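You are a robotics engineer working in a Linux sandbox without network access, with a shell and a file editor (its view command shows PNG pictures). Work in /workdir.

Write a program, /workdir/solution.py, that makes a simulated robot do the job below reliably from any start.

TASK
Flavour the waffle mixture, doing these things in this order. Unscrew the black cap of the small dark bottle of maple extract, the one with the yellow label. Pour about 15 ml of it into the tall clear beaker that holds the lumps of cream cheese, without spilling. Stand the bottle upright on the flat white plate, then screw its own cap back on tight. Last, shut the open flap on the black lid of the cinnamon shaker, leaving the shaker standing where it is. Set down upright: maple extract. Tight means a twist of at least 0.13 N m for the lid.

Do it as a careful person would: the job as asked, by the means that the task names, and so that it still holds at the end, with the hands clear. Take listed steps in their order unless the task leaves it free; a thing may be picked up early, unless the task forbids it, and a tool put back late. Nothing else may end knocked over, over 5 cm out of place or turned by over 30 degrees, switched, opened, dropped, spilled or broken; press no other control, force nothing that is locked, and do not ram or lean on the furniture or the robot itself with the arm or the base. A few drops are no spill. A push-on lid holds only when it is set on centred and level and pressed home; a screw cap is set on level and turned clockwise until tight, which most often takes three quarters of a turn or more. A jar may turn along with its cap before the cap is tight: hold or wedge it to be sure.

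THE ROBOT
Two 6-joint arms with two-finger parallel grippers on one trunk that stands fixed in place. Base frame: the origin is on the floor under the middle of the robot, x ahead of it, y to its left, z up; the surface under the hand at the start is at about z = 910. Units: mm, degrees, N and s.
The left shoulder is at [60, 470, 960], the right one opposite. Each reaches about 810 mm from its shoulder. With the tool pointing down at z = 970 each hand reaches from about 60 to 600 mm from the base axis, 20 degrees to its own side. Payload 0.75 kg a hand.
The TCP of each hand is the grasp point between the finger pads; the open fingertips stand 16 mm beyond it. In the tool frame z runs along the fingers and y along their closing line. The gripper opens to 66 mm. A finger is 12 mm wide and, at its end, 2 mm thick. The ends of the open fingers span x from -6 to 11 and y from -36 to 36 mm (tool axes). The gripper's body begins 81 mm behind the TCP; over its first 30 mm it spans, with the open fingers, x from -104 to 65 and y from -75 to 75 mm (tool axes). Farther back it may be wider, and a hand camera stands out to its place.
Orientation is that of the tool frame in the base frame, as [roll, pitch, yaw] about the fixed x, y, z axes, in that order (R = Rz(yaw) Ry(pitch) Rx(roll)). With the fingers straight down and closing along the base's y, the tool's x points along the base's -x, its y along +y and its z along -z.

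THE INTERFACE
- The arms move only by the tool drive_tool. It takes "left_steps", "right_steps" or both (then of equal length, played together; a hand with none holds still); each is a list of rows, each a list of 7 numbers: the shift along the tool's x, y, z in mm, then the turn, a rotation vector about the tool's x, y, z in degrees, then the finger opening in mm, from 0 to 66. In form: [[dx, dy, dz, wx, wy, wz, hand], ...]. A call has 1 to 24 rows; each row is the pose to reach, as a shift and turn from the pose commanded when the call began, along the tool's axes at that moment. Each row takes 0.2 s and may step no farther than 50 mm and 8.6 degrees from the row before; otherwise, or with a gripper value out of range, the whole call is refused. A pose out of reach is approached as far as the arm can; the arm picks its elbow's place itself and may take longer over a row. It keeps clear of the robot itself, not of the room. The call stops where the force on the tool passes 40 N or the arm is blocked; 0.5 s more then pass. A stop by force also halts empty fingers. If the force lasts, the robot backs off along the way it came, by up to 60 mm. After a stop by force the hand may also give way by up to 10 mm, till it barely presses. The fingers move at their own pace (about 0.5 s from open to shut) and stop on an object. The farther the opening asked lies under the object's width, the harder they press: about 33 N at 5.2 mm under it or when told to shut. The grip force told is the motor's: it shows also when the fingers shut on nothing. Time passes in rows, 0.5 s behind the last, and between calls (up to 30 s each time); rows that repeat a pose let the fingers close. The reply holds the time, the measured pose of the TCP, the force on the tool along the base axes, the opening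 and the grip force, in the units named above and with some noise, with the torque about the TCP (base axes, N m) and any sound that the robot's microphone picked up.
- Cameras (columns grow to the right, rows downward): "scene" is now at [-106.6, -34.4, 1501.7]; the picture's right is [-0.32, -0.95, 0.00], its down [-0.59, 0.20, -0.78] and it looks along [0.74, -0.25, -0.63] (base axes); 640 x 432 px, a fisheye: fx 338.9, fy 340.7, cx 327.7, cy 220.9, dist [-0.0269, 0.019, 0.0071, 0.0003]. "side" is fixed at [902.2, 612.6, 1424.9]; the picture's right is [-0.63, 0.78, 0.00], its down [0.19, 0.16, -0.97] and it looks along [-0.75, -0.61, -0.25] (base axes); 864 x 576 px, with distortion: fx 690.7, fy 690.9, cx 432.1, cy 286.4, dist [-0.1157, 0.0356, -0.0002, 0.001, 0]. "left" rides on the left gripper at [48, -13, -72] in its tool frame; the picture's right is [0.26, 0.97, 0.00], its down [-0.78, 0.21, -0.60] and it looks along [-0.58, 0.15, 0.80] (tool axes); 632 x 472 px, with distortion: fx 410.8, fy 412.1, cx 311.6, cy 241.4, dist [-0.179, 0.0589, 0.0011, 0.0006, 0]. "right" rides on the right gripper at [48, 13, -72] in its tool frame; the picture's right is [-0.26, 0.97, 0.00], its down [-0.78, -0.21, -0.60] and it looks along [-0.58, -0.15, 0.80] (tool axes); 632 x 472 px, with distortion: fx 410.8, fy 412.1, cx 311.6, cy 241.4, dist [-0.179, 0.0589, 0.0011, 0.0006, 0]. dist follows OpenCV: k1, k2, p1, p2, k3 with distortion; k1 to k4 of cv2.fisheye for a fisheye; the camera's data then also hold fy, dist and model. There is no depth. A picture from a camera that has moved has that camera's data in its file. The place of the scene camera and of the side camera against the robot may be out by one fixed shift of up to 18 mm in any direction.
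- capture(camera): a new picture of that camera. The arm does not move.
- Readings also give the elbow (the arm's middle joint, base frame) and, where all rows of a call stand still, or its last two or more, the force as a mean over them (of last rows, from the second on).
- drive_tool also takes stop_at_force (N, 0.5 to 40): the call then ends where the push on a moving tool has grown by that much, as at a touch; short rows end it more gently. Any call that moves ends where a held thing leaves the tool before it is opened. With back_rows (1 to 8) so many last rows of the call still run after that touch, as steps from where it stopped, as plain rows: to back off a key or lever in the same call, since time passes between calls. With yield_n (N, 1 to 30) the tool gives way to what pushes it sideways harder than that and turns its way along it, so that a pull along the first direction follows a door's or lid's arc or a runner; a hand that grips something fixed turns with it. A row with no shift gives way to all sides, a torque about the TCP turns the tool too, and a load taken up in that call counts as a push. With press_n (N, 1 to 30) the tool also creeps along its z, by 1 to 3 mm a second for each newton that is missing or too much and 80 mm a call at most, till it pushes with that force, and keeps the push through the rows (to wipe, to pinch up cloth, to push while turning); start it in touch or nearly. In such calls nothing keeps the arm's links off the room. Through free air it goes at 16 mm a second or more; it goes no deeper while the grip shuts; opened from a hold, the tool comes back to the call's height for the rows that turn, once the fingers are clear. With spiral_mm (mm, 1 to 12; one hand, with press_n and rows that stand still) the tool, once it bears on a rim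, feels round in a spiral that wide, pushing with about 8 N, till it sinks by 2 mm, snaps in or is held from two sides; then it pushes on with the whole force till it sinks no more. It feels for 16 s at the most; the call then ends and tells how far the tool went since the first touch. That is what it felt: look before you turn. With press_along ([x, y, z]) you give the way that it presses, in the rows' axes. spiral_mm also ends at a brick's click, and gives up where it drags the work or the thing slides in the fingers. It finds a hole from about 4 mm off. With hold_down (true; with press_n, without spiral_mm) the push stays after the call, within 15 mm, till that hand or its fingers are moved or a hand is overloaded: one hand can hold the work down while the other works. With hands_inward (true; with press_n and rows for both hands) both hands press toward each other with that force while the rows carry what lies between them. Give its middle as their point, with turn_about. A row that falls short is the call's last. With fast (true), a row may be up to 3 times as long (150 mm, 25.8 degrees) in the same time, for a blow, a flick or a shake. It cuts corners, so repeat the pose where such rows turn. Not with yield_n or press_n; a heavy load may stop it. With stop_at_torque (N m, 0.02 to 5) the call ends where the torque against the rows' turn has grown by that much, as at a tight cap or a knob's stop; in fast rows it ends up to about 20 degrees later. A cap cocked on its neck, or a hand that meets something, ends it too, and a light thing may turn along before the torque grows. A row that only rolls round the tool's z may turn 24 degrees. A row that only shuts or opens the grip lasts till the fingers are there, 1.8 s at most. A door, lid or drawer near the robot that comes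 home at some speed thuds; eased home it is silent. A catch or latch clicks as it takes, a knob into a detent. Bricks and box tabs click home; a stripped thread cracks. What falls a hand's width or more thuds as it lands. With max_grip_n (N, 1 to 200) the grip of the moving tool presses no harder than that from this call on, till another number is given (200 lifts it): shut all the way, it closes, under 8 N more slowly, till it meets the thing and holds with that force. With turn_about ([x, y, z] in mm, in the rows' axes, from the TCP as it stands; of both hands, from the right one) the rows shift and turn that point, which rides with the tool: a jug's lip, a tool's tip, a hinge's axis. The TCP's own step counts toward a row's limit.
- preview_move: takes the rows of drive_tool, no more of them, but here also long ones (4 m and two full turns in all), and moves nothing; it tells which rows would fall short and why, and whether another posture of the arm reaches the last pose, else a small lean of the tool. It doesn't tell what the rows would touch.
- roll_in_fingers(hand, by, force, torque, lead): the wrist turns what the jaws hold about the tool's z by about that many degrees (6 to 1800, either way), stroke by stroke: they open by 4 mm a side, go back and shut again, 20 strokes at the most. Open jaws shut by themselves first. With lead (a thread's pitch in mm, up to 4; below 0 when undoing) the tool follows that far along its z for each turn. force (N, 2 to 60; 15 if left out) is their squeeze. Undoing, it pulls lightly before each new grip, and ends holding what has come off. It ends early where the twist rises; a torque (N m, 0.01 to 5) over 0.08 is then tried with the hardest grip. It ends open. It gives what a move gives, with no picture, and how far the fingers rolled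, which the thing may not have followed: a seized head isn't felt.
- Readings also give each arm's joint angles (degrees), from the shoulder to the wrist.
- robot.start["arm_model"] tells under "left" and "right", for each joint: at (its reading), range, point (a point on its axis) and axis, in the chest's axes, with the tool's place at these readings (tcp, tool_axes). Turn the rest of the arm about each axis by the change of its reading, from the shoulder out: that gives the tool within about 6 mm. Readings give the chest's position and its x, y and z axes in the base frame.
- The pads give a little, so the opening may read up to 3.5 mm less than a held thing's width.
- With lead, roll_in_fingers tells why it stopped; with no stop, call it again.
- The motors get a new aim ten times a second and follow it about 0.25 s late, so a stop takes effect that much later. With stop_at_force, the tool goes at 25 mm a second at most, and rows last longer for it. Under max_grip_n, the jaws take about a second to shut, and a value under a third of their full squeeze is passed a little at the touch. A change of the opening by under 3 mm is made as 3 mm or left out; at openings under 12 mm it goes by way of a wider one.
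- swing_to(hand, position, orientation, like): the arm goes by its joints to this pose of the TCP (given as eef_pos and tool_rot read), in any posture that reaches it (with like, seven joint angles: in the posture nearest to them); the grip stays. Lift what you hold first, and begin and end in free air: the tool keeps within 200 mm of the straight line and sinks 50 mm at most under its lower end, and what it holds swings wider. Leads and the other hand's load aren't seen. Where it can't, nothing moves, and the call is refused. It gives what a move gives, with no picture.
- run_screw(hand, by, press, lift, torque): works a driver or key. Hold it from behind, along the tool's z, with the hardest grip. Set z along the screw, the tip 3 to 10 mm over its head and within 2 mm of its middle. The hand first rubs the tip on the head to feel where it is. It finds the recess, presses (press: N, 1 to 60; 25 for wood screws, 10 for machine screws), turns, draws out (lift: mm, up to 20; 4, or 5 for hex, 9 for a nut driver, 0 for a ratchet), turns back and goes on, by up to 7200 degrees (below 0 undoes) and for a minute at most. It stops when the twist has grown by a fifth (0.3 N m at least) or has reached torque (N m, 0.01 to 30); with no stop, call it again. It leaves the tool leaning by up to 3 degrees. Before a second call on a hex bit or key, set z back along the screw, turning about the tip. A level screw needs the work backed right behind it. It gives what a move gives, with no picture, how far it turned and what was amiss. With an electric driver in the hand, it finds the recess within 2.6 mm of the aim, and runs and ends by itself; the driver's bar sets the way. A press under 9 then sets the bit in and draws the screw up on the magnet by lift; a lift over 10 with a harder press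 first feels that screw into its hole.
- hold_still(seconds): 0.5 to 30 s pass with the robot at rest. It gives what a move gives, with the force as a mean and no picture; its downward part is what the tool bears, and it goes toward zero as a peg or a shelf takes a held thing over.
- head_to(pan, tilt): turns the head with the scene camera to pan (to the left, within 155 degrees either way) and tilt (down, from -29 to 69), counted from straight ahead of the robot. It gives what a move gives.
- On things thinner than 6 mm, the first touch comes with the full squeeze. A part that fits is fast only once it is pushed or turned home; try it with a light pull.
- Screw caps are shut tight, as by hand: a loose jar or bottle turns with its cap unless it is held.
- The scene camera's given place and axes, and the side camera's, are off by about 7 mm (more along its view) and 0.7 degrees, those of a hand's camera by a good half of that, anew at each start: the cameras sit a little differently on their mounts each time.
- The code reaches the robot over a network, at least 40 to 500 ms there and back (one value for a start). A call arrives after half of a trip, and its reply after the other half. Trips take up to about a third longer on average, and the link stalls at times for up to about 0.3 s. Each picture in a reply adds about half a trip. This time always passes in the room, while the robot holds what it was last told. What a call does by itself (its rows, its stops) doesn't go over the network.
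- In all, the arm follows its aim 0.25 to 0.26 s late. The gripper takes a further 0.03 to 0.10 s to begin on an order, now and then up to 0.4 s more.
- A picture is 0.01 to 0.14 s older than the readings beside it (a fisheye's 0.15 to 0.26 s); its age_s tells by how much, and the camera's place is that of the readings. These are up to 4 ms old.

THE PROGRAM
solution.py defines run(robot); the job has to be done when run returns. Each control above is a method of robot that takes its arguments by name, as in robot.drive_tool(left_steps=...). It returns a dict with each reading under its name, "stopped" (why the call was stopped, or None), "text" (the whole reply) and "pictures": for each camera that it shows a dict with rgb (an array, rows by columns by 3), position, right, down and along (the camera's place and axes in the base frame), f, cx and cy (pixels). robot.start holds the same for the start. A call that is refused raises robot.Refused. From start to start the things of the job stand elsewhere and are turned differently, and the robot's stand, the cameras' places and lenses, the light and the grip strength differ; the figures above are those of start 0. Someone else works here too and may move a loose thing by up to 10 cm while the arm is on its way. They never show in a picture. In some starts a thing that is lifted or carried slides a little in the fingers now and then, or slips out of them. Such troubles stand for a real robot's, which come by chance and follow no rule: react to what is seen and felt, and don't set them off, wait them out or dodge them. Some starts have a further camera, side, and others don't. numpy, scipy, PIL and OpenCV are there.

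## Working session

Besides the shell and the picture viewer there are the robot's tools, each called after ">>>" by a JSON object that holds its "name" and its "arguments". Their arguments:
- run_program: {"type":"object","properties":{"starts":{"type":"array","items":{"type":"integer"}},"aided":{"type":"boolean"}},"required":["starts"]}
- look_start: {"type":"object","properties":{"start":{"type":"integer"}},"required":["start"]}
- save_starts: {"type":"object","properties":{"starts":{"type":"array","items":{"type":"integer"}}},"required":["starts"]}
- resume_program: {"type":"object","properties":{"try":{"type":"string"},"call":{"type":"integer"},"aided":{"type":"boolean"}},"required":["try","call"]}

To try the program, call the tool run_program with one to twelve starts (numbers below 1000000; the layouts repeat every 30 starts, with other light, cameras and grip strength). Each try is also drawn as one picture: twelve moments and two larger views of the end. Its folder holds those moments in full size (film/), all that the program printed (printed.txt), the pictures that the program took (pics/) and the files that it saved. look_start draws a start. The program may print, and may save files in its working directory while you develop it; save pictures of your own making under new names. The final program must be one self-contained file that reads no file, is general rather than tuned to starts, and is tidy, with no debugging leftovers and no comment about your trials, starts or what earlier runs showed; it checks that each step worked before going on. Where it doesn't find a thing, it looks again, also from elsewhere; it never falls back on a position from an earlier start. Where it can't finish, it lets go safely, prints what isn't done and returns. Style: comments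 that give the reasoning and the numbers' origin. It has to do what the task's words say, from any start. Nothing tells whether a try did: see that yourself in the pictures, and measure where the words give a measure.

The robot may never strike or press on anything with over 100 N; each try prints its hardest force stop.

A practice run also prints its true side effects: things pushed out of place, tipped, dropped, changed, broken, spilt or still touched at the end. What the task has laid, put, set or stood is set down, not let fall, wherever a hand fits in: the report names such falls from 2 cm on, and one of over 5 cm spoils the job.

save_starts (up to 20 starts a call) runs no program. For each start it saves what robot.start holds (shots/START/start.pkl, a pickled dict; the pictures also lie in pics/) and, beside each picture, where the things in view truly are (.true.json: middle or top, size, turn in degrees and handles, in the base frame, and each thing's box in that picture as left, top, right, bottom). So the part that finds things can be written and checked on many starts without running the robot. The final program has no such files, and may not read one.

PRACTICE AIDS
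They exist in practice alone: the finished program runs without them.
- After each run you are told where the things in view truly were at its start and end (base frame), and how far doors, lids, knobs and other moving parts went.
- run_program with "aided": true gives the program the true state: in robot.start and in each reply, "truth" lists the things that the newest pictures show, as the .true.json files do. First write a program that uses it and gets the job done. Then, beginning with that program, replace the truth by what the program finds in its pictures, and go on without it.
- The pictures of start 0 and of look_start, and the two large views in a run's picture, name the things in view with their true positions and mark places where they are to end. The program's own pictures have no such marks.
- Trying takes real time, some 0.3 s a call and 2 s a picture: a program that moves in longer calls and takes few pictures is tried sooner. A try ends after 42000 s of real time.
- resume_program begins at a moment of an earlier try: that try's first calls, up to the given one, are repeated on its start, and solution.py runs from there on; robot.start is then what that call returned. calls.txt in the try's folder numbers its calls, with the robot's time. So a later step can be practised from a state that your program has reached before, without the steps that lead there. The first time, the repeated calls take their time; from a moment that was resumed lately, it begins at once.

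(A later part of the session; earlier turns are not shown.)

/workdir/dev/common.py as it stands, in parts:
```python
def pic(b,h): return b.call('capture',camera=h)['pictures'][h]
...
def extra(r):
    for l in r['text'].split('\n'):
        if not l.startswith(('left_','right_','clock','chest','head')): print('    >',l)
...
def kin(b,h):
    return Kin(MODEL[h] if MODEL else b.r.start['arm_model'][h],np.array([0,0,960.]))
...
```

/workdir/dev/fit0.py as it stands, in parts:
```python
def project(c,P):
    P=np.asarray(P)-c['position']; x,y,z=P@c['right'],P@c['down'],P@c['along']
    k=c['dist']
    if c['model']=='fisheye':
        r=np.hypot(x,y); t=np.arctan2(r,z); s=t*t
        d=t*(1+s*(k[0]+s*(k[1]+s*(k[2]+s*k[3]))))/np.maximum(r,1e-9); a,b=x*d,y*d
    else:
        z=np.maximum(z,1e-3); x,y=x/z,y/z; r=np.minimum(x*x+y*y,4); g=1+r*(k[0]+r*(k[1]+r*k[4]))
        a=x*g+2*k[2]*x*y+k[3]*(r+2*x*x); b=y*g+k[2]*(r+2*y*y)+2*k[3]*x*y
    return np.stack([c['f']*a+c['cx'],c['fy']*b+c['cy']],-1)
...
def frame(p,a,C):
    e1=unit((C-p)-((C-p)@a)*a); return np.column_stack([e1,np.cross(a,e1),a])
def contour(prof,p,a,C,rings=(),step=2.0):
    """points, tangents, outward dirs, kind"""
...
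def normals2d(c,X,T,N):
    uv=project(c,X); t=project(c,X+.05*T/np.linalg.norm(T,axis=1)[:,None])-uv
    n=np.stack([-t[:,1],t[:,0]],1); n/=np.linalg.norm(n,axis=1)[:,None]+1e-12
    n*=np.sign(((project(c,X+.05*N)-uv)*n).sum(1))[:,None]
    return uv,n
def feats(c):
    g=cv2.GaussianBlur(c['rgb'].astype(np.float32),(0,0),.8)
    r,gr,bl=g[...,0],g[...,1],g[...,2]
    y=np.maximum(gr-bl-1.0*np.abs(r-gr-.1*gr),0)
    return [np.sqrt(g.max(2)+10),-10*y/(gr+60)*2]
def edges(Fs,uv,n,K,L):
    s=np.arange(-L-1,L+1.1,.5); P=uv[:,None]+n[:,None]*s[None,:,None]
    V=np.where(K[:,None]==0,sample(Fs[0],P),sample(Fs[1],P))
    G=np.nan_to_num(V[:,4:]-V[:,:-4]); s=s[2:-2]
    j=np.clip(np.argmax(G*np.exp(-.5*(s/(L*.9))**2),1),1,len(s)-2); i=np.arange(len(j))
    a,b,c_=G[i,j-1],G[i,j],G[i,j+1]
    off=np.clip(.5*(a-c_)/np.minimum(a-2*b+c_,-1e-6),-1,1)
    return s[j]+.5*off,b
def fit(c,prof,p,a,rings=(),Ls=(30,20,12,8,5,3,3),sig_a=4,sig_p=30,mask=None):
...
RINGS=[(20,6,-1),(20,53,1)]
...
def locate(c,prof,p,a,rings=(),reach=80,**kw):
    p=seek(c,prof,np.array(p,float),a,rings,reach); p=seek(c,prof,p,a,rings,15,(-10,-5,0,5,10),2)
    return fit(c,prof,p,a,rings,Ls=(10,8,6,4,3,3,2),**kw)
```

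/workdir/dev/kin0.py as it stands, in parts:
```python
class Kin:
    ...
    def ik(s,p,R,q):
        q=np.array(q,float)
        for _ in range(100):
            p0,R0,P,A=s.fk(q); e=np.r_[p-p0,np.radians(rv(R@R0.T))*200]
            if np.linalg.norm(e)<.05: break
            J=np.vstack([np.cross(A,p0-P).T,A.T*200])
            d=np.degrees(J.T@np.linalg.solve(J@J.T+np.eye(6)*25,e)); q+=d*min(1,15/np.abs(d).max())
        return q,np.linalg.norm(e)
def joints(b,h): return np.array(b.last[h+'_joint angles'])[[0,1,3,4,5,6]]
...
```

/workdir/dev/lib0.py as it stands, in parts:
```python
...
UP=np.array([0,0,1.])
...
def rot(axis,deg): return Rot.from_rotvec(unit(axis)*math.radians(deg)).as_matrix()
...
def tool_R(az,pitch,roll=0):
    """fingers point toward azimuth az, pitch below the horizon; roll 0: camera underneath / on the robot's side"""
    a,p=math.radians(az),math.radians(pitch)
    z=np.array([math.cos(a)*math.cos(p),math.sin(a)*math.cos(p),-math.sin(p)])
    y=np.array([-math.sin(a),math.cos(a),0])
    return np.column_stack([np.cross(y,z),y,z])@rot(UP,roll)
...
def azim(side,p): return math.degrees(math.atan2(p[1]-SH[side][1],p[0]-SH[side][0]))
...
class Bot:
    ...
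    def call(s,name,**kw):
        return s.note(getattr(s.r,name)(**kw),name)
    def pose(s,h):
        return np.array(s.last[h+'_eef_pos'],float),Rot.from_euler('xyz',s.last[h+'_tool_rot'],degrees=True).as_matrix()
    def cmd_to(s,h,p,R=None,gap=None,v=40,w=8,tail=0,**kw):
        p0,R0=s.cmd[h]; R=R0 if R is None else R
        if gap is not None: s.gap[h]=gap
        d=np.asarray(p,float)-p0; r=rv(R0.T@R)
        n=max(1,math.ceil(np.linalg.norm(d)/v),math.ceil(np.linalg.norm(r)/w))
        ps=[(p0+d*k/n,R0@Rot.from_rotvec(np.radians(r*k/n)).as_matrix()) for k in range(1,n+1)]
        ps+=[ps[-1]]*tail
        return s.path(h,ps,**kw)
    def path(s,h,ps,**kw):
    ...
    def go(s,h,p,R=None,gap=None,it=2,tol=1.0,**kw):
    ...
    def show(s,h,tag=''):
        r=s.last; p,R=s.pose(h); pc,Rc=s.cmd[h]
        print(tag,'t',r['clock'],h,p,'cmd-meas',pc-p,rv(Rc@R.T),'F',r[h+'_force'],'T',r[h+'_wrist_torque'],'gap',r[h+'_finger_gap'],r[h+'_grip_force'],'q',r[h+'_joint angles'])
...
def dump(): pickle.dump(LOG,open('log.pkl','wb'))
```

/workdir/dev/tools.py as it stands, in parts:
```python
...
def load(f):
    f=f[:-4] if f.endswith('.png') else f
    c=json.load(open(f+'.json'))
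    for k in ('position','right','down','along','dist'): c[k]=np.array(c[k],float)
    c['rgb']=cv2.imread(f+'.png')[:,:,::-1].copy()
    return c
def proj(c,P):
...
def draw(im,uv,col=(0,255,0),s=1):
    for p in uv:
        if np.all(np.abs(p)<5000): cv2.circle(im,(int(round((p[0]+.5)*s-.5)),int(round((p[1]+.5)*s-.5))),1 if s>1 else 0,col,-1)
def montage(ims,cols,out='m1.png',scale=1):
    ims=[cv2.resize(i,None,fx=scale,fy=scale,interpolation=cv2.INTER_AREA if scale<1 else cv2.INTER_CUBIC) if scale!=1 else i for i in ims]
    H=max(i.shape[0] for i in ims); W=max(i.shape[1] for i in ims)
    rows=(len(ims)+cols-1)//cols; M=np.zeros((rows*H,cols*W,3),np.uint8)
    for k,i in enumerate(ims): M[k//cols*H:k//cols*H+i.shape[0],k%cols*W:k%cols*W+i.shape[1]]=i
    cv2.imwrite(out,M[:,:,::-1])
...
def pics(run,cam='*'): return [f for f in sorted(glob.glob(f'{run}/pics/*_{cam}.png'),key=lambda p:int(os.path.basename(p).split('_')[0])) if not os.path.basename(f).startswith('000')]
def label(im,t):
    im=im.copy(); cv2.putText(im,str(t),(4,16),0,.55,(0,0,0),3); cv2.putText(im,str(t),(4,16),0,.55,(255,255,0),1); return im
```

View /workdir/m1.png

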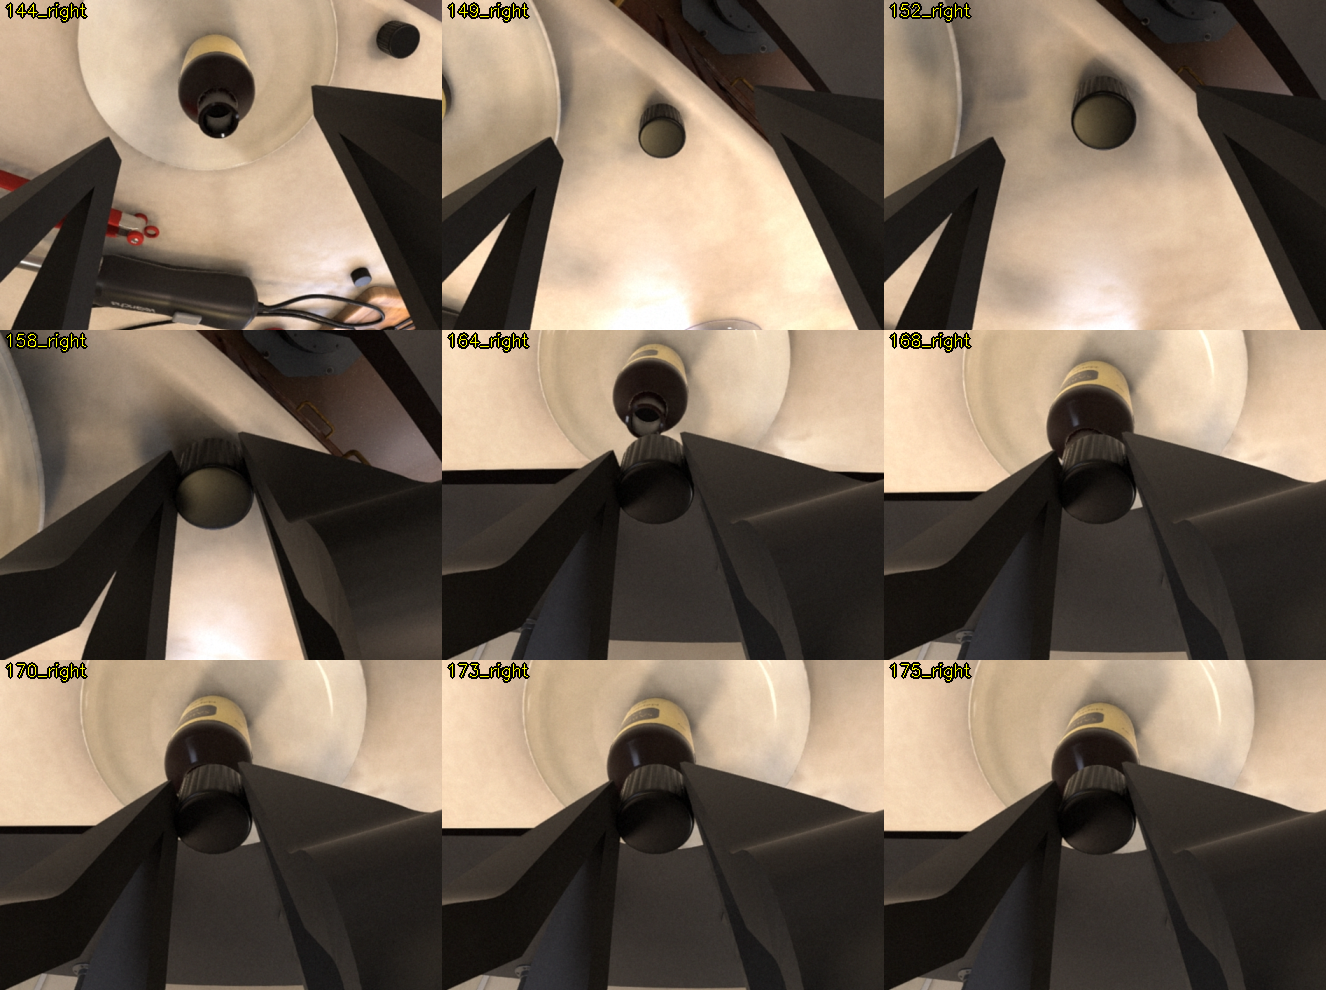

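```bash
cd /workdir; sed -n 128,136p runs/017_start5/calls.txt; cat > dev/e11.py <<'E'
OPEN=[(0,0),(18,0),(20,2),(20,58),(19,62.5),(16,66.5),(11,72),(9,74),(9,91),(0,91)]
CAP=[(0,0),(11.5,0),(11.5,18),(0,18)]
def run(robot):
    b=Bot(robot); b.gap={'left':66,'right':0}
    h='right'; K=kin(b,h)
    B=np.array([333,-287,921.]); P,Rm=b.pose(h); R=tool_R(azim(h,B),90)@rot(UP,-160)
    b.go(h,P,R,it=1)
    P,Rm=b.pose(h)
    c=pic(b,h); cp,a,q,_=fit(c,CAP,P-UP*17,UP,Ls=(10,8,6,4,3,2)); print('cap in hand',Rm.T@(cp-P),Rm.T@a*57.3,q)
    B,a,q,_=locate(c,OPEN,B,UP,RINGS); M=B+a*91; print(M,a*57.3,q); off=cp-P
    for d in ((0,0),(2,0),(0,2),(-2,0),(0,-2),(3.5,0),(0,-3.5)):
        T=M+UP*8-off+np.r_[d,0]
        b.go(h,T+UP*10,R,it=0); b.go(h,T,R,it=3,tol=.6); q=K.ik(*b.pose(h),joints(b,h))[0]; qc=K.ik(*b.cmd[h],q)[0]
        pic(b,h); L,Bt=b.truth['lid']['centre'],b.truth['maple extract bottle']['centre']
        print(d,'err',b.pose(h)[0]-T,'dq',qc-q,'true',np.array(L)-Bt)
        b.cmd_to(h,b.cmd[h][0]-UP*22,v=3,tail=1); pic(b,h); L,Bt=b.truth['lid']['centre'],b.truth['maple extract bottle']['centre']
        print('     down',b.pose(h)[0]-T,b.last['right_force'],'true',np.array(L)-Bt,Bt,b.truth['lid']['tilt'])
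        b.cmd_to(h,b.cmd[h][0]+UP*40,v=5); c=pic(b,h); P,Rm=b.pose(h)
        cp,a,q,_=fit(c,CAP,P+off,UP,Ls=(6,4,3,2)); off=cp-P
        B,a,q2,_=fit(c,OPEN,B,UP,RINGS,Ls=(15,10,6,4,3,2)); M=B+a*91; print('     ',M,a*57.3,round(q2,2),off,round(q,2),b.truth['maple extract bottle']['centre'])
    dump()
E
cat dev/lib0.py dev/fit0.py dev/kin0.py dev/common.py dev/e11.py > solution.py
```

```text
128 171.7 s drive_tool
129 176.3 s drive_tool
130 177.4 s drive_tool
131 178.5 s drive_tool
132 178.9 s capture
133 180.7 s drive_tool
134 181.9 s drive_tool
135 183.0 s drive_tool
136 183.4 s capture
```

>>> {"name": "resume_program", "arguments": {"try": "017_start5", "call": 132, "aided": true}}

```text
start 5: the program ran to its end; ended at 270 s after 70 calls; force stops 0; side effects: extract/cap is still touched; picture: runs/018_start5/film.png
truly, at the start (base frame, mm): maple extract bottle middle [349.0, -127.0, 955.0], turned -50.0 degrees; mixing beaker middle [424.0, 46.0, 1005.0], turned -7.0 degrees; side plate middle [327.0, -289.0, 920.0], turned -146.0 degrees; cinnamon shaker flap middle [379.0, 180.0, 1055.0], turned to 88.0 degrees (shut 0.0, open 110.0); tongs middle [514.0, -431.0, 925.0], turned -90.0 degrees; cinnamon shaker cap middle [380.0, 180.0, 1029.0], turned -90.0 degrees; cereal bowl middle [564.0, 377.0, 962.0], turned -90.0 degrees; cinnamon shaker middle [380.0, 180.0, 972.0], turned -90.0 degrees; lid middle [349.0, -127.0, 995.0], turned -50.0 degrees; stick blender middle [575.0, -341.0, 940.0], turned -90.0 degrees; blender button middle [575.0, -232.0, 969.0], slid to -0.0 (shut 0.0, open 3.0)
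truly, at the end (base frame, mm): maple extract bottle middle [319.0, -292.0, 996.0], turned 145.0 degrees; mixing beaker middle [424.0, 46.0, 1005.0], turned -7.0 degrees; side plate middle [327.0, -289.0, 920.0], turned -146.0 degrees; cinnamon shaker flap middle [379.0, 180.0, 1055.0], turned to 88.0 degrees (shut 0.0, open 110.0); lid middle [322.0, -292.0, 1039.0], turned 83.0 degrees; cream cheese slice middle [422.0, 31.0, 971.0]; cinnamon shaker cap middle [380.0, 180.0, 1029.0], turned -90.0 degrees; cinnamon shaker middle [380.0, 180.0, 972.0], turned -90.0 degrees; cream cheese lump middle [420.0, 46.0, 939.0]; tongs middle [514.0, -431.0, 925.0], turned -90.0 degrees; blender button middle [575.0, -232.0, 969.0], slid to -0.0 (shut 0.0, open 3.0); stick blender middle [575.0, -341.0, 940.0], turned -90.0 degrees; left gadget drawer middle [447.0, -293.0, 758.0], slid to 0.0 (shut 0.0, open 360.0); sweetener bottle cap middle [518.0, -15.0, 917.0], turned -90.0 degrees; cutlery drawer middle [446.0, 165.0, 758.0], slid to 0.0 (shut 0.0, open 360.0); blender cord middle [695.0, -213.0, 931.0]
truly, parts that move: cinnamon shaker flap turns from 0 (shut) to 110 (open) degrees: 88 at the start, 88 to 88 on the way, 88 at the end; blender button slides from 0 (shut) to 3 (open) mm: -0 at the start, -0 to -0 on the way, -0 at the end; left gadget drawer slides from 0 (shut) to 360 (open) mm: 0 at the start, 0 to 0 on the way, 0 at the end; cutlery drawer slides from 0 (shut) to 360 (open) mm: 0 at the start, 0 to 0 on the way, 0 at the end
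cap in hand [-0.1 -2.7 13.1] [  1.    2.  -57.3] 0.7454545454545455
[ 334.4 -281.6 1011.6] [-1.2  2.8 57.2] 0.5561497326203209
(0, 0) err [ 0.8  0.  -1.3] dq [-0.3 -0.3 -0.   0.2  0.2 -0.1] true [ 2. -1. 60.]
     down [ 0.5  1.8 -8.8] [7.8, 5.6, 31.5] true [ 2. -1. 53.] [329.0, -282.0, 962.0] 6
      [ 334.1 -281.  1011.8] [-1.9  2.6 57.2] 0.54 [ -0.9   2.3 -12.7] 0.73 [329.0, -284.0, 962.0]
(2, 0) err [0.3 0.2 0.4] dq [-0.4  0.5 -0.4  0.3  0.3 -0.2] true [ 4.  0. 62.]
     down [  1.4   1.  -14.2] [2.9, 2.9, 18.6] true [ 6.  1. 49.] [329.0, -284.0, 962.0] 33
      [ 333.6 -281.1 1011.9] [-2.1  2.6 57.2] 0.51 [  1.8   2.7 -11. ] 0.42 [329.0, -284.0, 962.0]
(0, 2) err [-1.3 -2.1 -0.3] dq [-0.4 -1.1 -0.7  0.5  0.2 -0.1] true [-3.  0. 62.]
     down [-0.  -0.9 -4.1] [6.1, 4.5, 22.7] true [-1.  0. 58.] [329.0, -283.0, 962.0] 33
      [ 334.4 -281.4 1011.6] [-1.8  2.1 57.2] 0.57 [  1.3   3.3 -11.4] 0.45 [329.0, -284.0, 962.0]
(-2, 0) err [-0.  -0.  -3.9] dq [-0.3 -1.  -0.7  0.4  0.6 -0.4] true [-2. -1. 59.]
     down [ 0.5  1.7 -4.2] [6.0, 4.7, 27.9] true [-2.  0. 58.] [330.0, -283.0, 962.0] 32
      [ 334.9 -281.2 1011.7] [-1.5  2.4 57.2] 0.56 [  1.8   2.6 -10.9] 0.4 [329.0, -284.0, 962.0]
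(0, -2) err [-1.2 -0.7 -1.8] dq [-0.4 -0.1 -1.   0.3  0.7 -0.1] true [-1. -3. 61.]
     down [ 0.9  0.8 -6.6] [1.6, 2.4, 23.5] true [-3. -2. 57.] [332.0, -284.0, 962.0] 13
      [ 334.9 -280.9 1011.5] [-1.9  2.3 57.2] 0.57 [ 2.7  3.  -8. ] 0.49 [330.0, -283.0, 962.0]
(3.5, 0) err [ 0.   0.1 -2. ] dq [-0.3 -0.2 -0.6 -0.   0.5 -0.1] true [ 1. -2. 58.]
     down [  0.9  -0.2 -17. ] [4.6, 3.0, 14.5] true [ 2.  0. 43.] [329.0, -285.0, 962.0] 3
      [ 331.5 -284.4 1013.8] [ 1.3  2.1 57.2] 0.34 [ 1.5  3.1 -7.1] 0.31 [326.0, -287.0, 991.0]
(0, -3.5) err [-0.9 -0.1  0.4] dq [-0.3 -0.8 -0.5  0.2  0.5 -0.3] true [ 3.  0. 43.]
     down [ -2.   -0.8 -16.8] [3.8, 3.4, 5.7] true [ 2. -1. 43.] [320.0, -292.0, 964.0] 3
      [ 328.2 -290.6 1024.9] [ 1.5 -2.7 57.2] 0.18 [-0.9  2.3 -8.6] 0.67 [319.0, -293.0, 996.0]
```

```bash
cd /workdir; cat > dev/t3.py <<'E'
import sys; sys.path.insert(0,'/workdir/dev')
from tools import *
exec(open('dev/lib0.py').read()); exec(open('dev/fit0.py').read())
OPEN=[(0,0),(18,0),(20,2),(20,58),(19,62.5),(16,66.5),(11,72),(9,74),(9,91),(0,91)]
CAP=[(0,0),(11.5,0),(11.5,18),(0,18)]
ims=[]
for f,prof,p,rings,box in [('runs/017_start5/pics/144_right',OPEN,[331,-288,921],RINGS,(210,20,410,220)),('runs/017_start5/pics/164_right',OPEN,[336,-286,921],RINGS,(200,0,400,200)),('runs/016_start5/pics/120_left',OPEN,[230,-46,988],RINGS,(210,20,410,220)),
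  ('runs/017_start5/pics/152_right',CAP,[268,-171,914],(),(210,60,410,260)),('runs/017_start5/pics/158_right',CAP,[268,-171,914],(),(210,100,410,300)),('runs/017_start5/pics/168_right',OPEN,[336,-286,921],RINGS,(200,20,400,220))]:
    c=load(f); p,a,q,(uv,n,d,g,X,K)=locate(c,prof,p,UP,rings); print(p,a*57.3,q)
    x0,y0,x1,y1=box; s=2.6
    im=cv2.resize(((c['rgb'][y0:y1,x0:x1]/255.)**.55*255).astype(np.uint8),None,fx=s,fy=s,interpolation=cv2.INTER_CUBIC)
    draw(im,uv-[x0,y0],(0,255,0),s); ims.append(im)
montage(ims,3)
E
python3 dev/t3.py
```

```text
[ 331.6 -288.8  920.9] [-1.2  0.9 57.3] 0.5945945945945946
[ 336.8 -285.8  920.8] [-1.9  2.4 57.2] 0.5967741935483871
[233.5 -50.7 990.2] [-1.9  1.6 57.2] 0.6108108108108108
[ 267.7 -171.4  914.9] [-2.   0.7 57.3] 0.9636363636363636
[ 267.1 -171.4  915.3] [-1.1 -0.  57.3] 0.7272727272727273
[ 332.9 -285.   901.9] [ 2.4 -0.2 57.2] 0.3617021276595745
```

View /workdir/m1.png

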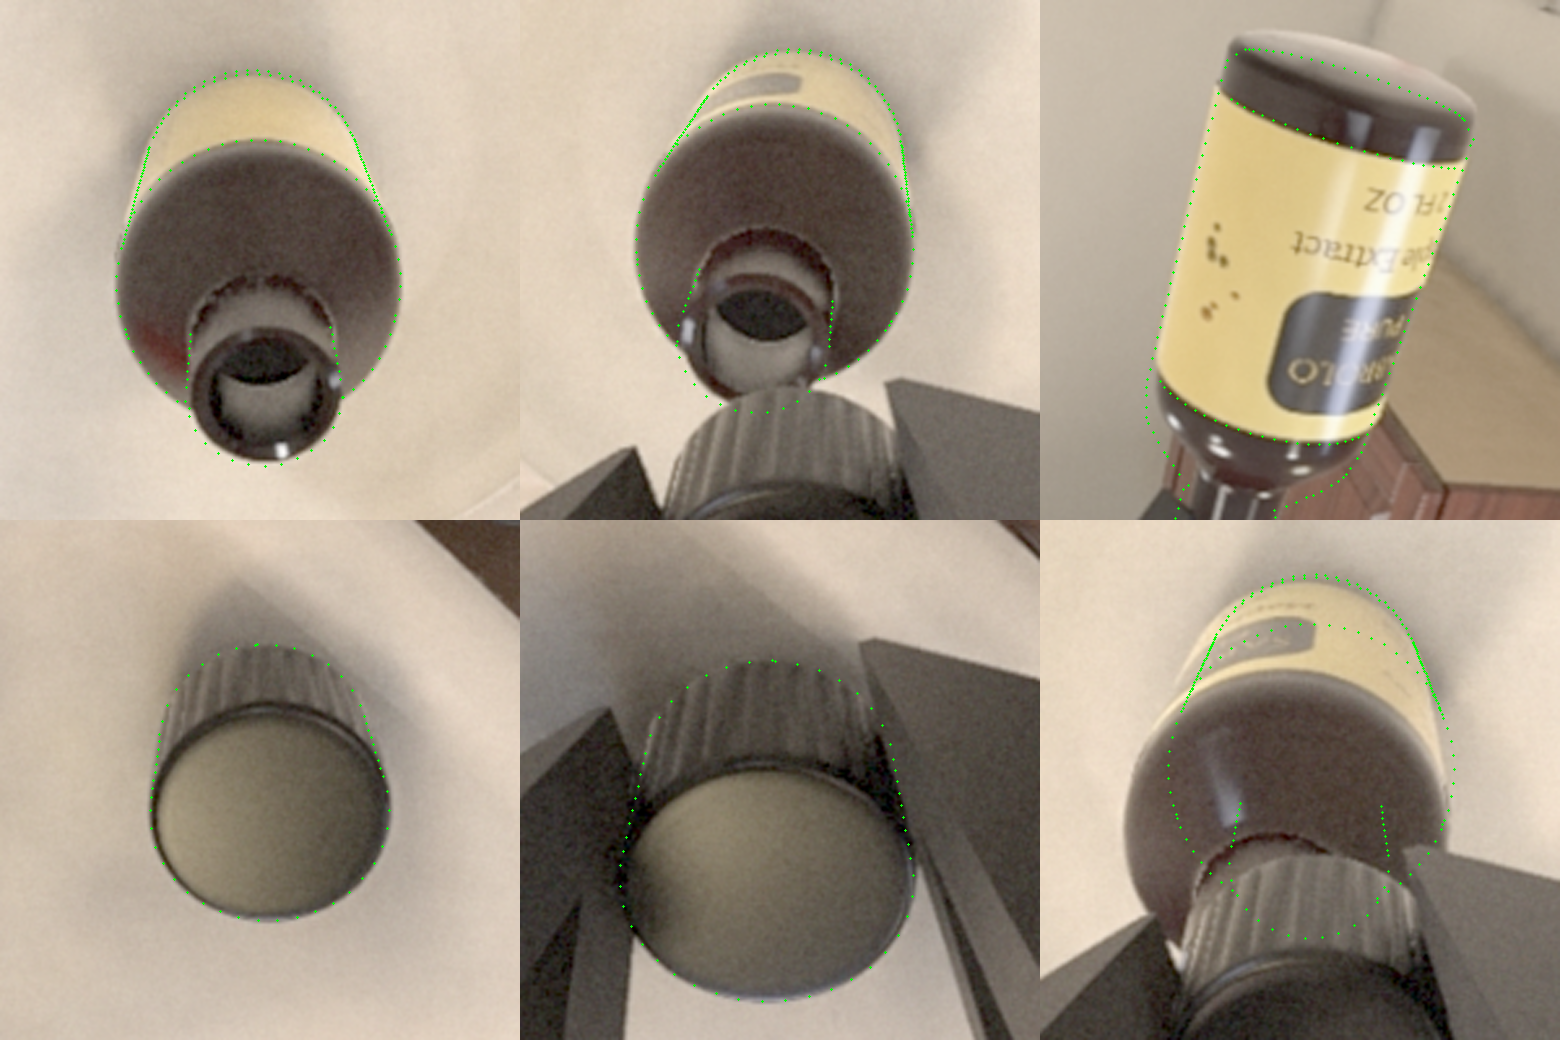

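```bash
cd /workdir; for r in 002 003 004 005 006 007 008 010 011 012; do echo -n "$r: "; ls runs/${r}_start5/pics | grep -E 'left|right' | grep png | sed 's/.png//' | tr '\n' ' '; echo; done; python3 - <<'E'
import sys; sys.path.insert(0,'/workdir/dev')
from tools import *
fs=pics('runs/002_start5','right')[:6]+pics('runs/003_start5','right')[:3]+pics('runs/008_start5','left')[:3]+pics('runs/008_start5','right')[:3]+pics('runs/010_start5','*')[:5]
montage([label(load(f)['rgb'],f[5:9]+f[-13:]) for f in fs],5,scale=.48)
E
```

```text
002: 000_left 000_right 002_right 
003: 000_left 000_right 002_right 007_right 012_right 016_right 021_right 026_right 
004: 000_left 000_right 003_right 008_right 013_right 018_right 022_right 025_right 
005: 000_left 000_right 003_right 008_right 012_right 016_right 021_right 023_right 
006: 000_left 000_right 003_right 008_right 014_right 025_left 029_left 032_left 034_left 
007: 000_left 000_right 003_right 008_right 014_right 023_left 028_left 033_left 035_left 
008: 000_left 000_right 003_right 008_right 014_right 025_left 030_left 033_left 036_left 039_left 042_left 044_left 046_left 049_left 051_left 054_left 056_left 058_left 061_left 064_left 065_right 
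010: 093_right 099_right 102_right 104_right 107_right 110_right 
011: 
012: 093_right 
```

View /workdir/m1.png

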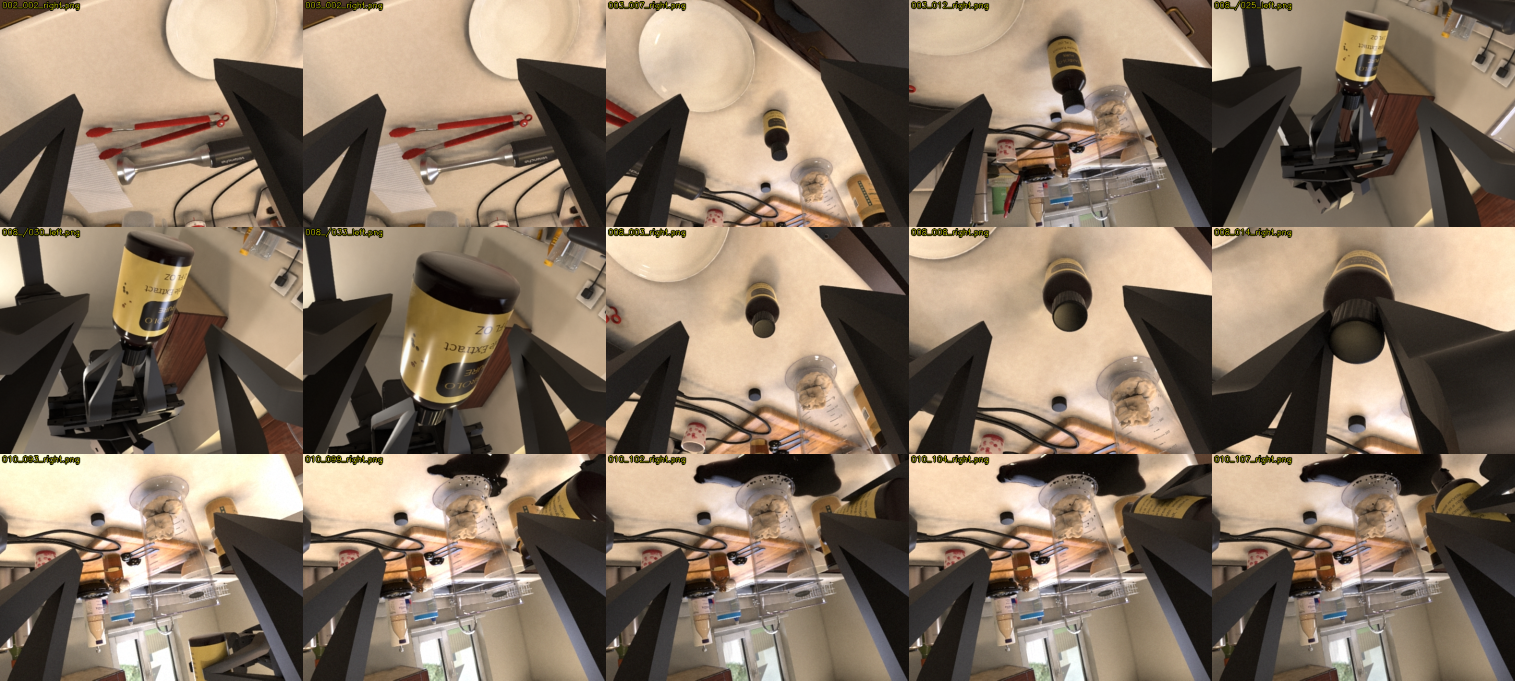

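```bash
cd /workdir; cat > dev/t4.py <<'E'
import sys; sys.path.insert(0,'/workdir/dev')
from tools import *
exec(open('dev/lib0.py').read()); exec(open('dev/fit0.py').read())
np.set_printoptions(precision=2)
def model(t,capped):
    rb,R,z1,r2,r3,r4,z5,rn,l0,l1,RL,rc,zc,zt=t
    pr=[(0,0),(R-rb,0),(R-.3*rb,.3*rb),(R,rb),(R,z1),(r2,62),(r3,66),(r4,70),(rn,z5)]
    pr+=[(rn,zc),(rc,zc),(rc,zt-1),(rc-1,zt),(0,zt)] if capped else [(rn,91),(0,91)]
    return pr,[(RL,l0,-1),(RL,l1,1)]
t0=np.array([3,19.7,57,19,16,12,73,9,11,56,20,11.8,76,94.])
D=[('003_start5/pics/007_right',1,[349,-127,910]),('003_start5/pics/012_right',1,[349,-127,910]),('003_start5/pics/016_right',1,[349,-127,910]),('004_start5/pics/008_right',1,[349,-127,910]),('004_start5/pics/013_right',1,[349,-127,910]),
('008_start5/pics/025_left',1,[230,-50,990]),('008_start5/pics/030_left',1,[230,-50,990]),('008_start5/pics/003_right',1,[349,-127,910]),('008_start5/pics/008_right',1,[349,-127,910]),
('016_start5/pics/120_left',0,[230,-46,988]),('017_start5/pics/144_right',0,[331,-288,921]),('017_start5/pics/164_right',0,[336,-286,921])]
C=[load('runs/'+d[0]) for d in D]; t=t0.copy()
PA=[locate(c,*model(t,d[1])[:1],d[2],UP,model(t,d[1])[1])[:2] for c,d in zip(C,D)]
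from scipy.spatial import cKDTree
for it in range(7):
    rows=[];rhs=[];W=[]; qs=[]
    for i,(c,d) in enumerate(zip(C,D)):
        pr,rg=model(t,d[1]); p,a,q,(uv,n,dd,g,X,K)=fit(c,pr,*PA[i],rg,Ls=(6,4,3,3),sig_a=10); PA[i]=(p,a); qs.append(q)
        X,T,N,K=contour(pr,p,a,c['position'],rg); uv,n=normals2d(c,X,T,N); dd,g=edges(feats(c),uv,n,K,4 if it<4 else 2.5)
        F=frame(p,a,c['position'])
        Jp=[((project(c,X+e*.1)-uv)*n).sum(1)/.1 for e in np.eye(3)]+[((project(c,X+np.outer((X-p)@a,e)*.001-np.outer((X-p)@e,a)*.001)-uv)*n).sum(1)/.001 for e in F.T[:2]]
        Jt=[]
        for k in range(len(t)):
            t2=t.copy(); t2[k]+=.1; pr2,rg2=model(t2,d[1]); X2,T2,N2,K2=contour(pr2,p,a,c['position'],rg2,step=.5); uv2,n2=normals2d(c,X2,T2,N2)
            j=cKDTree(np.c_[X2,K2*50]).query(np.c_[X,K*50])[1]; v=((uv2[j]-uv)*(n+n2[j])/2).sum(1)/.1
            Jt.append(np.clip(v,-8,8))
        A=np.zeros((len(uv),len(t)+5*len(D))); A[:,:len(t)]=np.array(Jt).T; A[:,len(t)+5*i:len(t)+5*i+5]=np.array(Jp).T
        rows.append(A); rhs.append(dd); W.append(np.clip(g,0,1)*(g>.3)/(1+(dd/1.5)**2))
    A=np.vstack(rows); r=np.concatenate(rhs); w=np.concatenate(W)
    P=np.zeros(A.shape[1])+1e-3; P[:len(t)]=1; P[10]=1e4; xp=np.zeros(A.shape[1]); xp[:len(t)]=t0-t
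    x=np.linalg.solve(A.T@(A*w[:,None])+np.diag(P),A.T@(w*r)+P*xp); t=t+x[:len(t)]; print(t,np.mean(qs))
ims=[]
for c,d,(p,a) in zip(C,D,PA):
    pr,rg=model(t,d[1]); p,a,q,(uv,n,dd,g,X,K)=fit(c,pr,p,a,rg,Ls=(4,3,3),sig_a=10); print(d[0],p,a*57.3,round(q,2))
    m=(uv.max(0)+uv.min(0))/2; hw=np.ptp(uv,axis=0).max()/2+8; s=380/2/hw; o=m-hw
    im=cv2.warpAffine(((c['rgb']/255.)**.55*255).astype(np.uint8),np.array([[s,0,(.5-o[0])*s-.5],[0,s,(.5-o[1])*s-.5]]),(380,380),flags=cv2.INTER_CUBIC)
    draw(im,uv-o,(0,255,0),s); ims.append(im)
montage(ims,4)
E
python3 dev/t4.py
```

```text
[ 2.48 19.97 55.69 18.93 15.45 11.88 73.69  8.66  8.54 55.54 20.   11.46 76.01 94.16] 0.5887731409349367
[ 2.4  20.19 54.86 18.98 15.61 12.2  74.36  8.47  7.37 55.75 20.   11.37 76.9  94.69] 0.6587752703160005
[ 2.65 20.3  54.14 18.97 15.47 12.06 74.64  8.41  6.73 55.64 20.   11.35 77.01 94.74] 0.6943905901783592
[ 2.61 20.34 54.13 18.93 15.33 12.04 74.71  8.34  6.49 55.59 20.   11.33 77.01 94.68] 0.7066695549088119
[ 2.6  20.34 54.02 18.86 15.17 12.08 74.55  8.28  6.43 55.53 20.   11.32 76.94 94.54] 0.702285652395375
[ 2.59 20.35 54.   18.85 15.24 11.97 74.51  8.27  6.39 55.52 20.   11.33 76.95 94.53] 0.705680537840871
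[ 2.6  20.36 54.04 18.85 15.19 11.97 74.51  8.26  6.38 55.52 20.   11.33 76.94 94.52] 0.7044422391906257
003_start5/pics/007_right [ 360.68 -130.58  917.12] [-1.3   0.72 57.28] 0.83
003_start5/pics/012_right [ 350.38 -130.79  917.7 ] [-2.22 -0.43 57.26] 0.87
003_start5/pics/016_right [ 342.12 -126.04  915.07] [-2.41 -1.3  57.23] 0.94
004_start5/pics/008_right [ 352.68 -129.95  918.  ] [-2.29 -0.06 57.25] 0.71
004_start5/pics/013_right [ 348.8  -130.19  917.06] [-2.34 -0.44 57.25] 0.63
008_start5/pics/025_left [235.33 -64.6  999.02] [ 0.89  4.44 57.12] 0.62
008_start5/pics/030_left [232.32 -58.25 996.61] [ 2.28  1.18 57.24] 0.66
008_start5/pics/003_right [ 355.87 -129.93  916.79] [-1.54  0.42 57.28] 0.67
008_start5/pics/008_right [ 357.09 -124.62  917.36] [-4.73 -2.74 57.04] 0.45
016_start5/pics/120_left [233.5  -51.99 988.93] [ 0.44 -1.51 57.28] 0.78
017_start5/pics/144_right [ 331.42 -289.45  923.69] [-2.04  1.12 57.25] 0.68
017_start5/pics/164_right [ 337.33 -285.08  923.11] [-1.62  1.46 57.26] 0.59
```

View /workdir/m1.png

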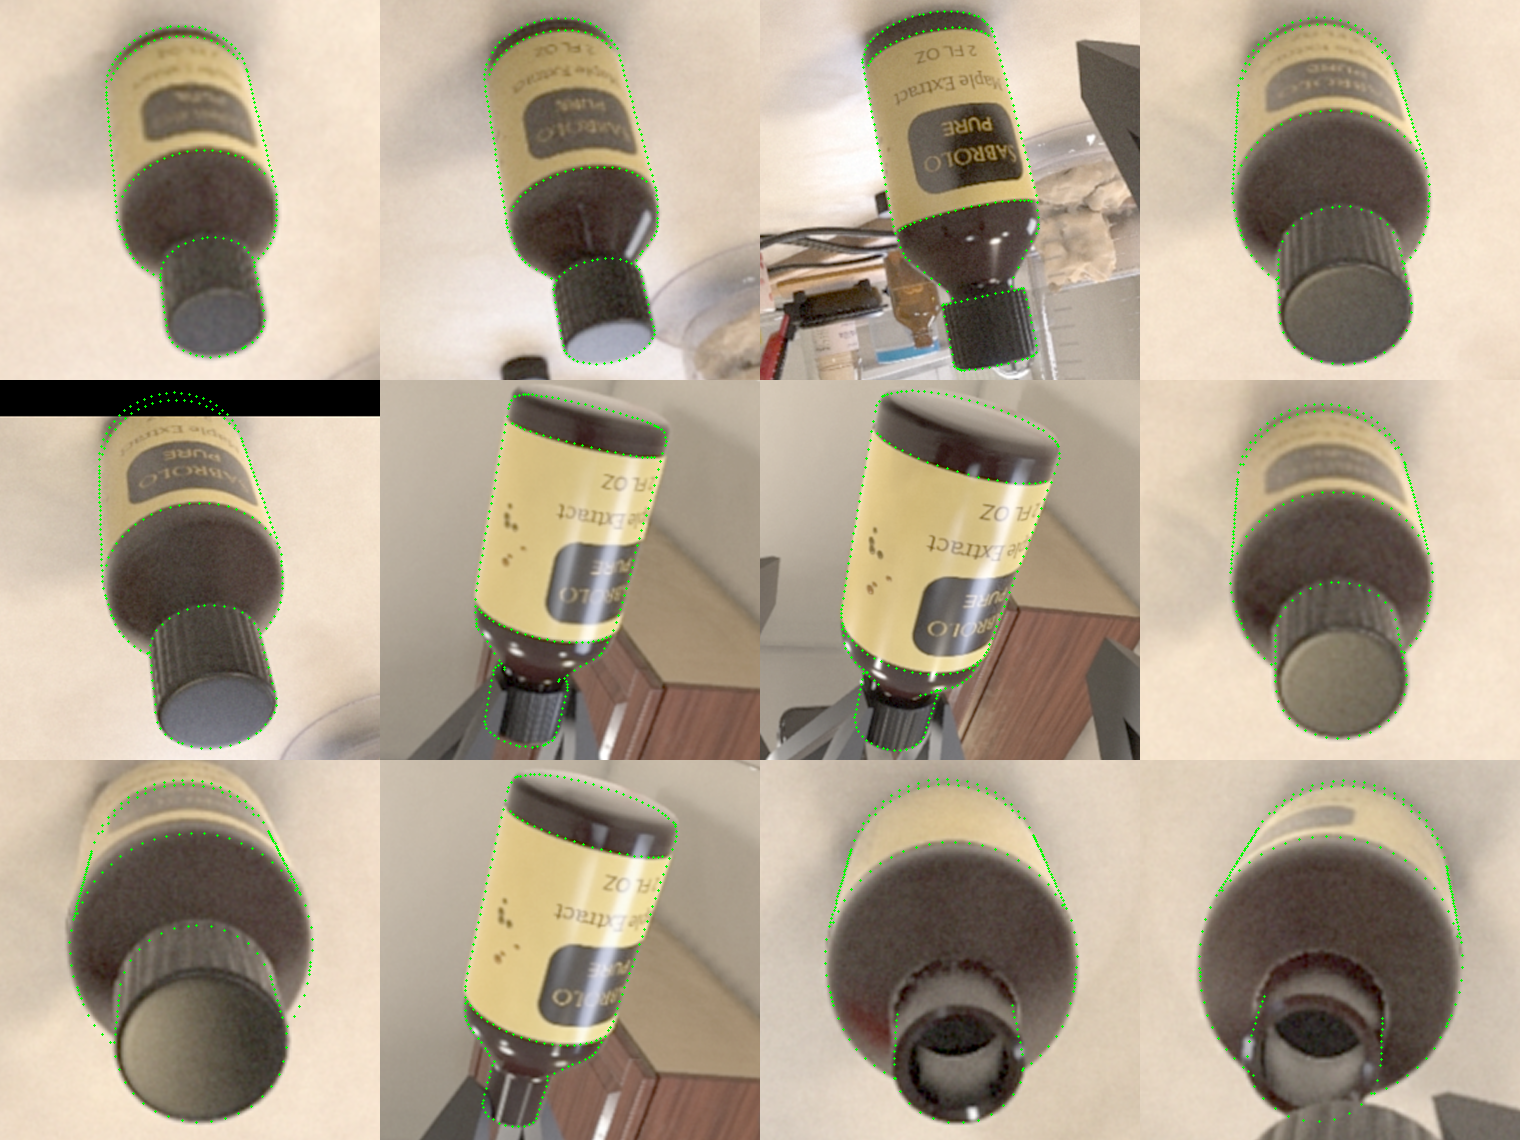

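```bash
cd /workdir; cat >> dev/tools.py <<'E'
def truths(s):
    T={}
    for f in glob.glob(f'/workdir/shots/{s}/pics/*.true.json'):
        for t in json.load(open(f))['things']: T[t['name']]=t
    return T
def crop(im,m,hw,size,hh=None):
    hh=hh or hw; s=size/2/hw; o=np.array(m)-[hw,hh]
    return cv2.warpAffine(im,np.array([[s,0,(.5-o[0])*s-.5],[0,s,(.5-o[1])*s-.5]]),(size,int(size*hh/hw)),flags=cv2.INTER_CUBIC),o,s
E
python3 - <<'E'
import sys; sys.path.insert(0,'/workdir/dev')
from tools import *
ims=[]
for s in range(12):
    c=load(f'shots/{s}/pics/000_scene'); T=truths(s)
    m=proj(c,(np.array(T['mixing beaker']['centre'])*.6+np.array(T['side plate']['centre'])*.4))[0]
    ims.append(label(crop(c['rgb'],m,135,520,85)[0],s))
montage(ims,3)
E
```

```text
(no output)
```

View /workdir/m1.png

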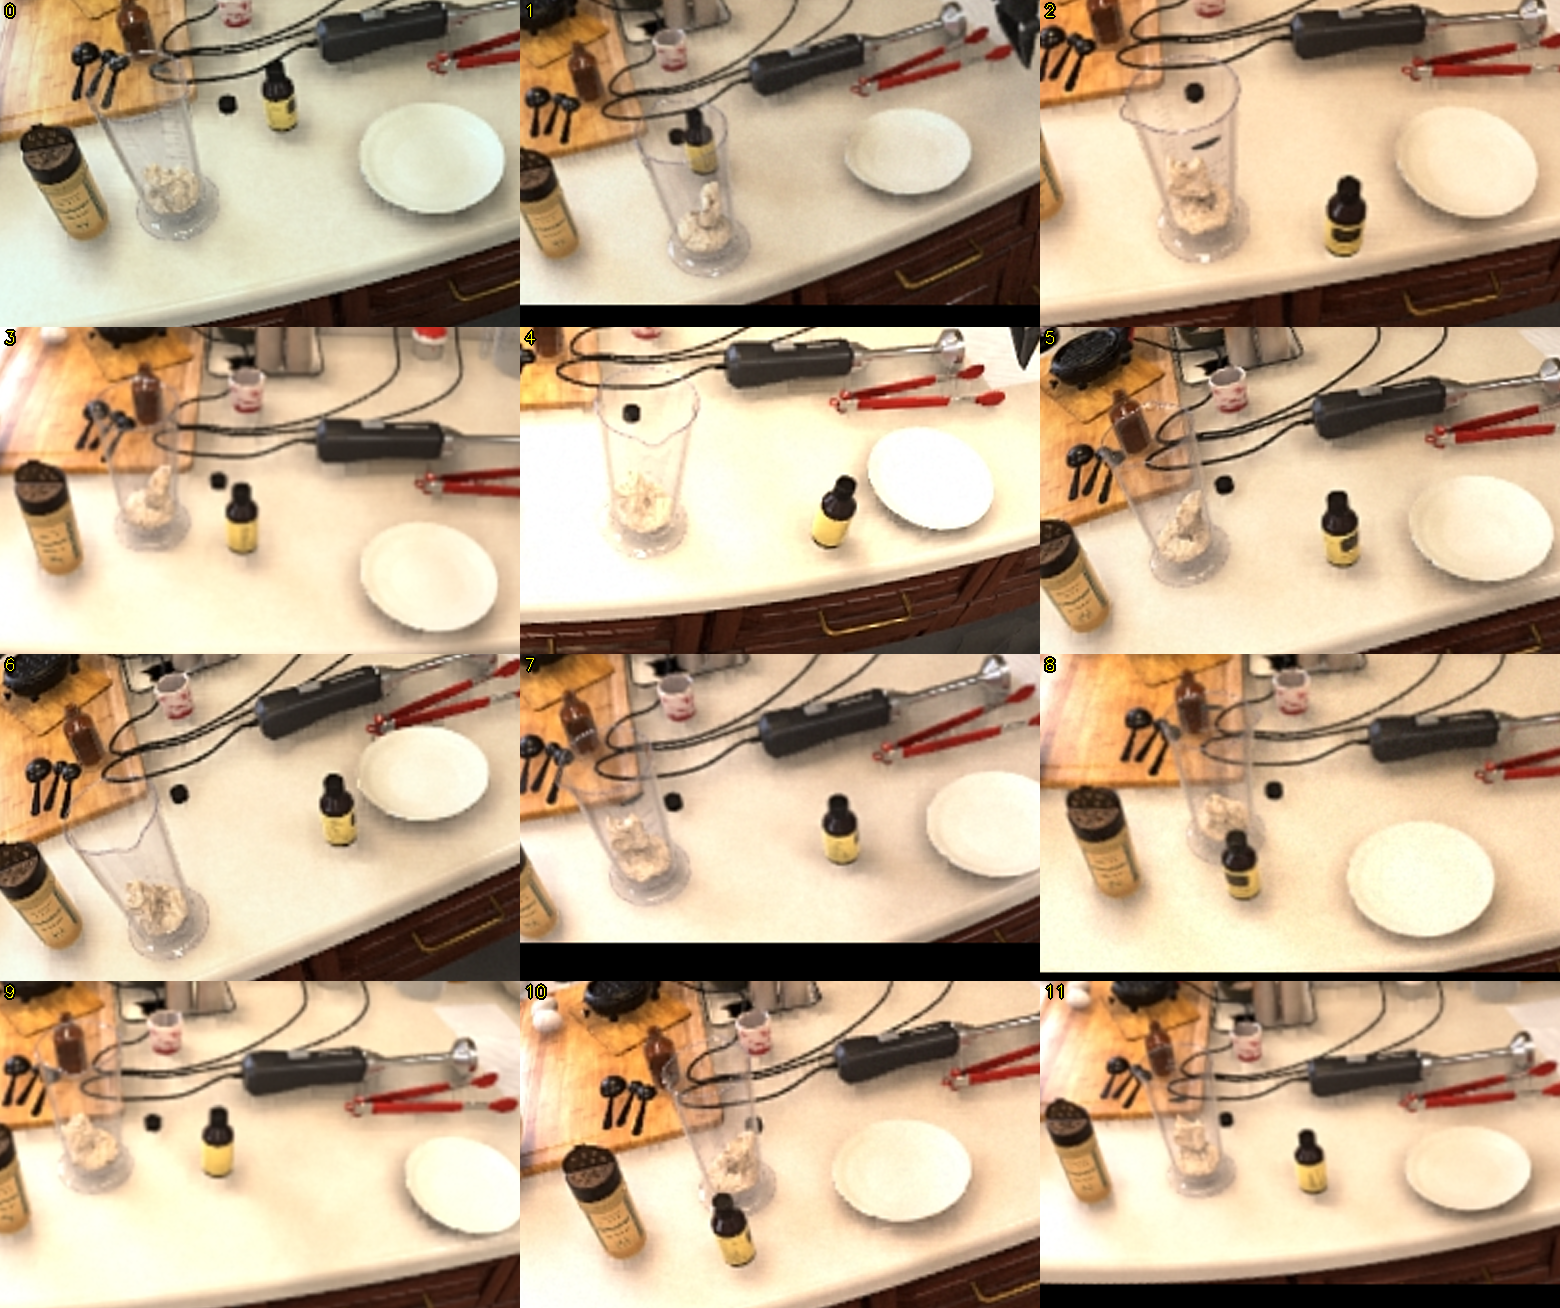

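```bash
cd /workdir; cat > dev/e12.py <<'E'
def fl(b,cam='scene'):
    b.call('capture',camera=cam); T=b.truth
    return 'flap %s shaker %s tilt %s yaw %s'%(T['cinnamon shaker flap']['now'],T['cinnamon shaker']['centre'],T['cinnamon shaker']['tilt'],T['cinnamon shaker']['yaw'])
def run(robot):
    b=Bot(robot); h='left'
    b.call('head_to',pan=15,tilt=45)
    S=np.array([380,180,1041.]); az=azim(h,S); R=tool_R(0,90)
    b.go(h,S+[-40,0,150],R,it=1); pic(b,h)
    b.go(h,S+[-20,0,90],R,it=1); pic(b,h)
    b.go(h,S+[25,0,80],R,gap=0,it=1); pic(b,h)
    b.go(h,S+[25,0,42],R,it=2); b.show(h); pic(b,h)
    for k in range(10):
        r=b.cmd_to(h,b.cmd[h][0]+[-5,0,-.5],v=2); print(b.pose(h)[0]-S,r['left_force'],fl(b)); extra(r) if 'heard' in r['text'] or 'sound' in r['text'] else 0
        if k in (3,6,9): pic(b,h)
    for k in range(7):
        r=b.cmd_to(h,b.cmd[h][0]+[0,0,-5],v=2,tail=2); print(b.pose(h)[0]-S,r['left_force'],fl(b)); extra(r) if 'heard' in r['text'] or 'sound' in r['text'] else 0
    pic(b,h); extra(r)
    b.cmd_to(h,b.cmd[h][0]+UP*80,gap=66); pic(b,h); print(fl(b))
    dump()
E
cat dev/lib0.py dev/fit0.py dev/kin0.py dev/common.py dev/e12.py > solution.py
```

```text
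(no output)
```

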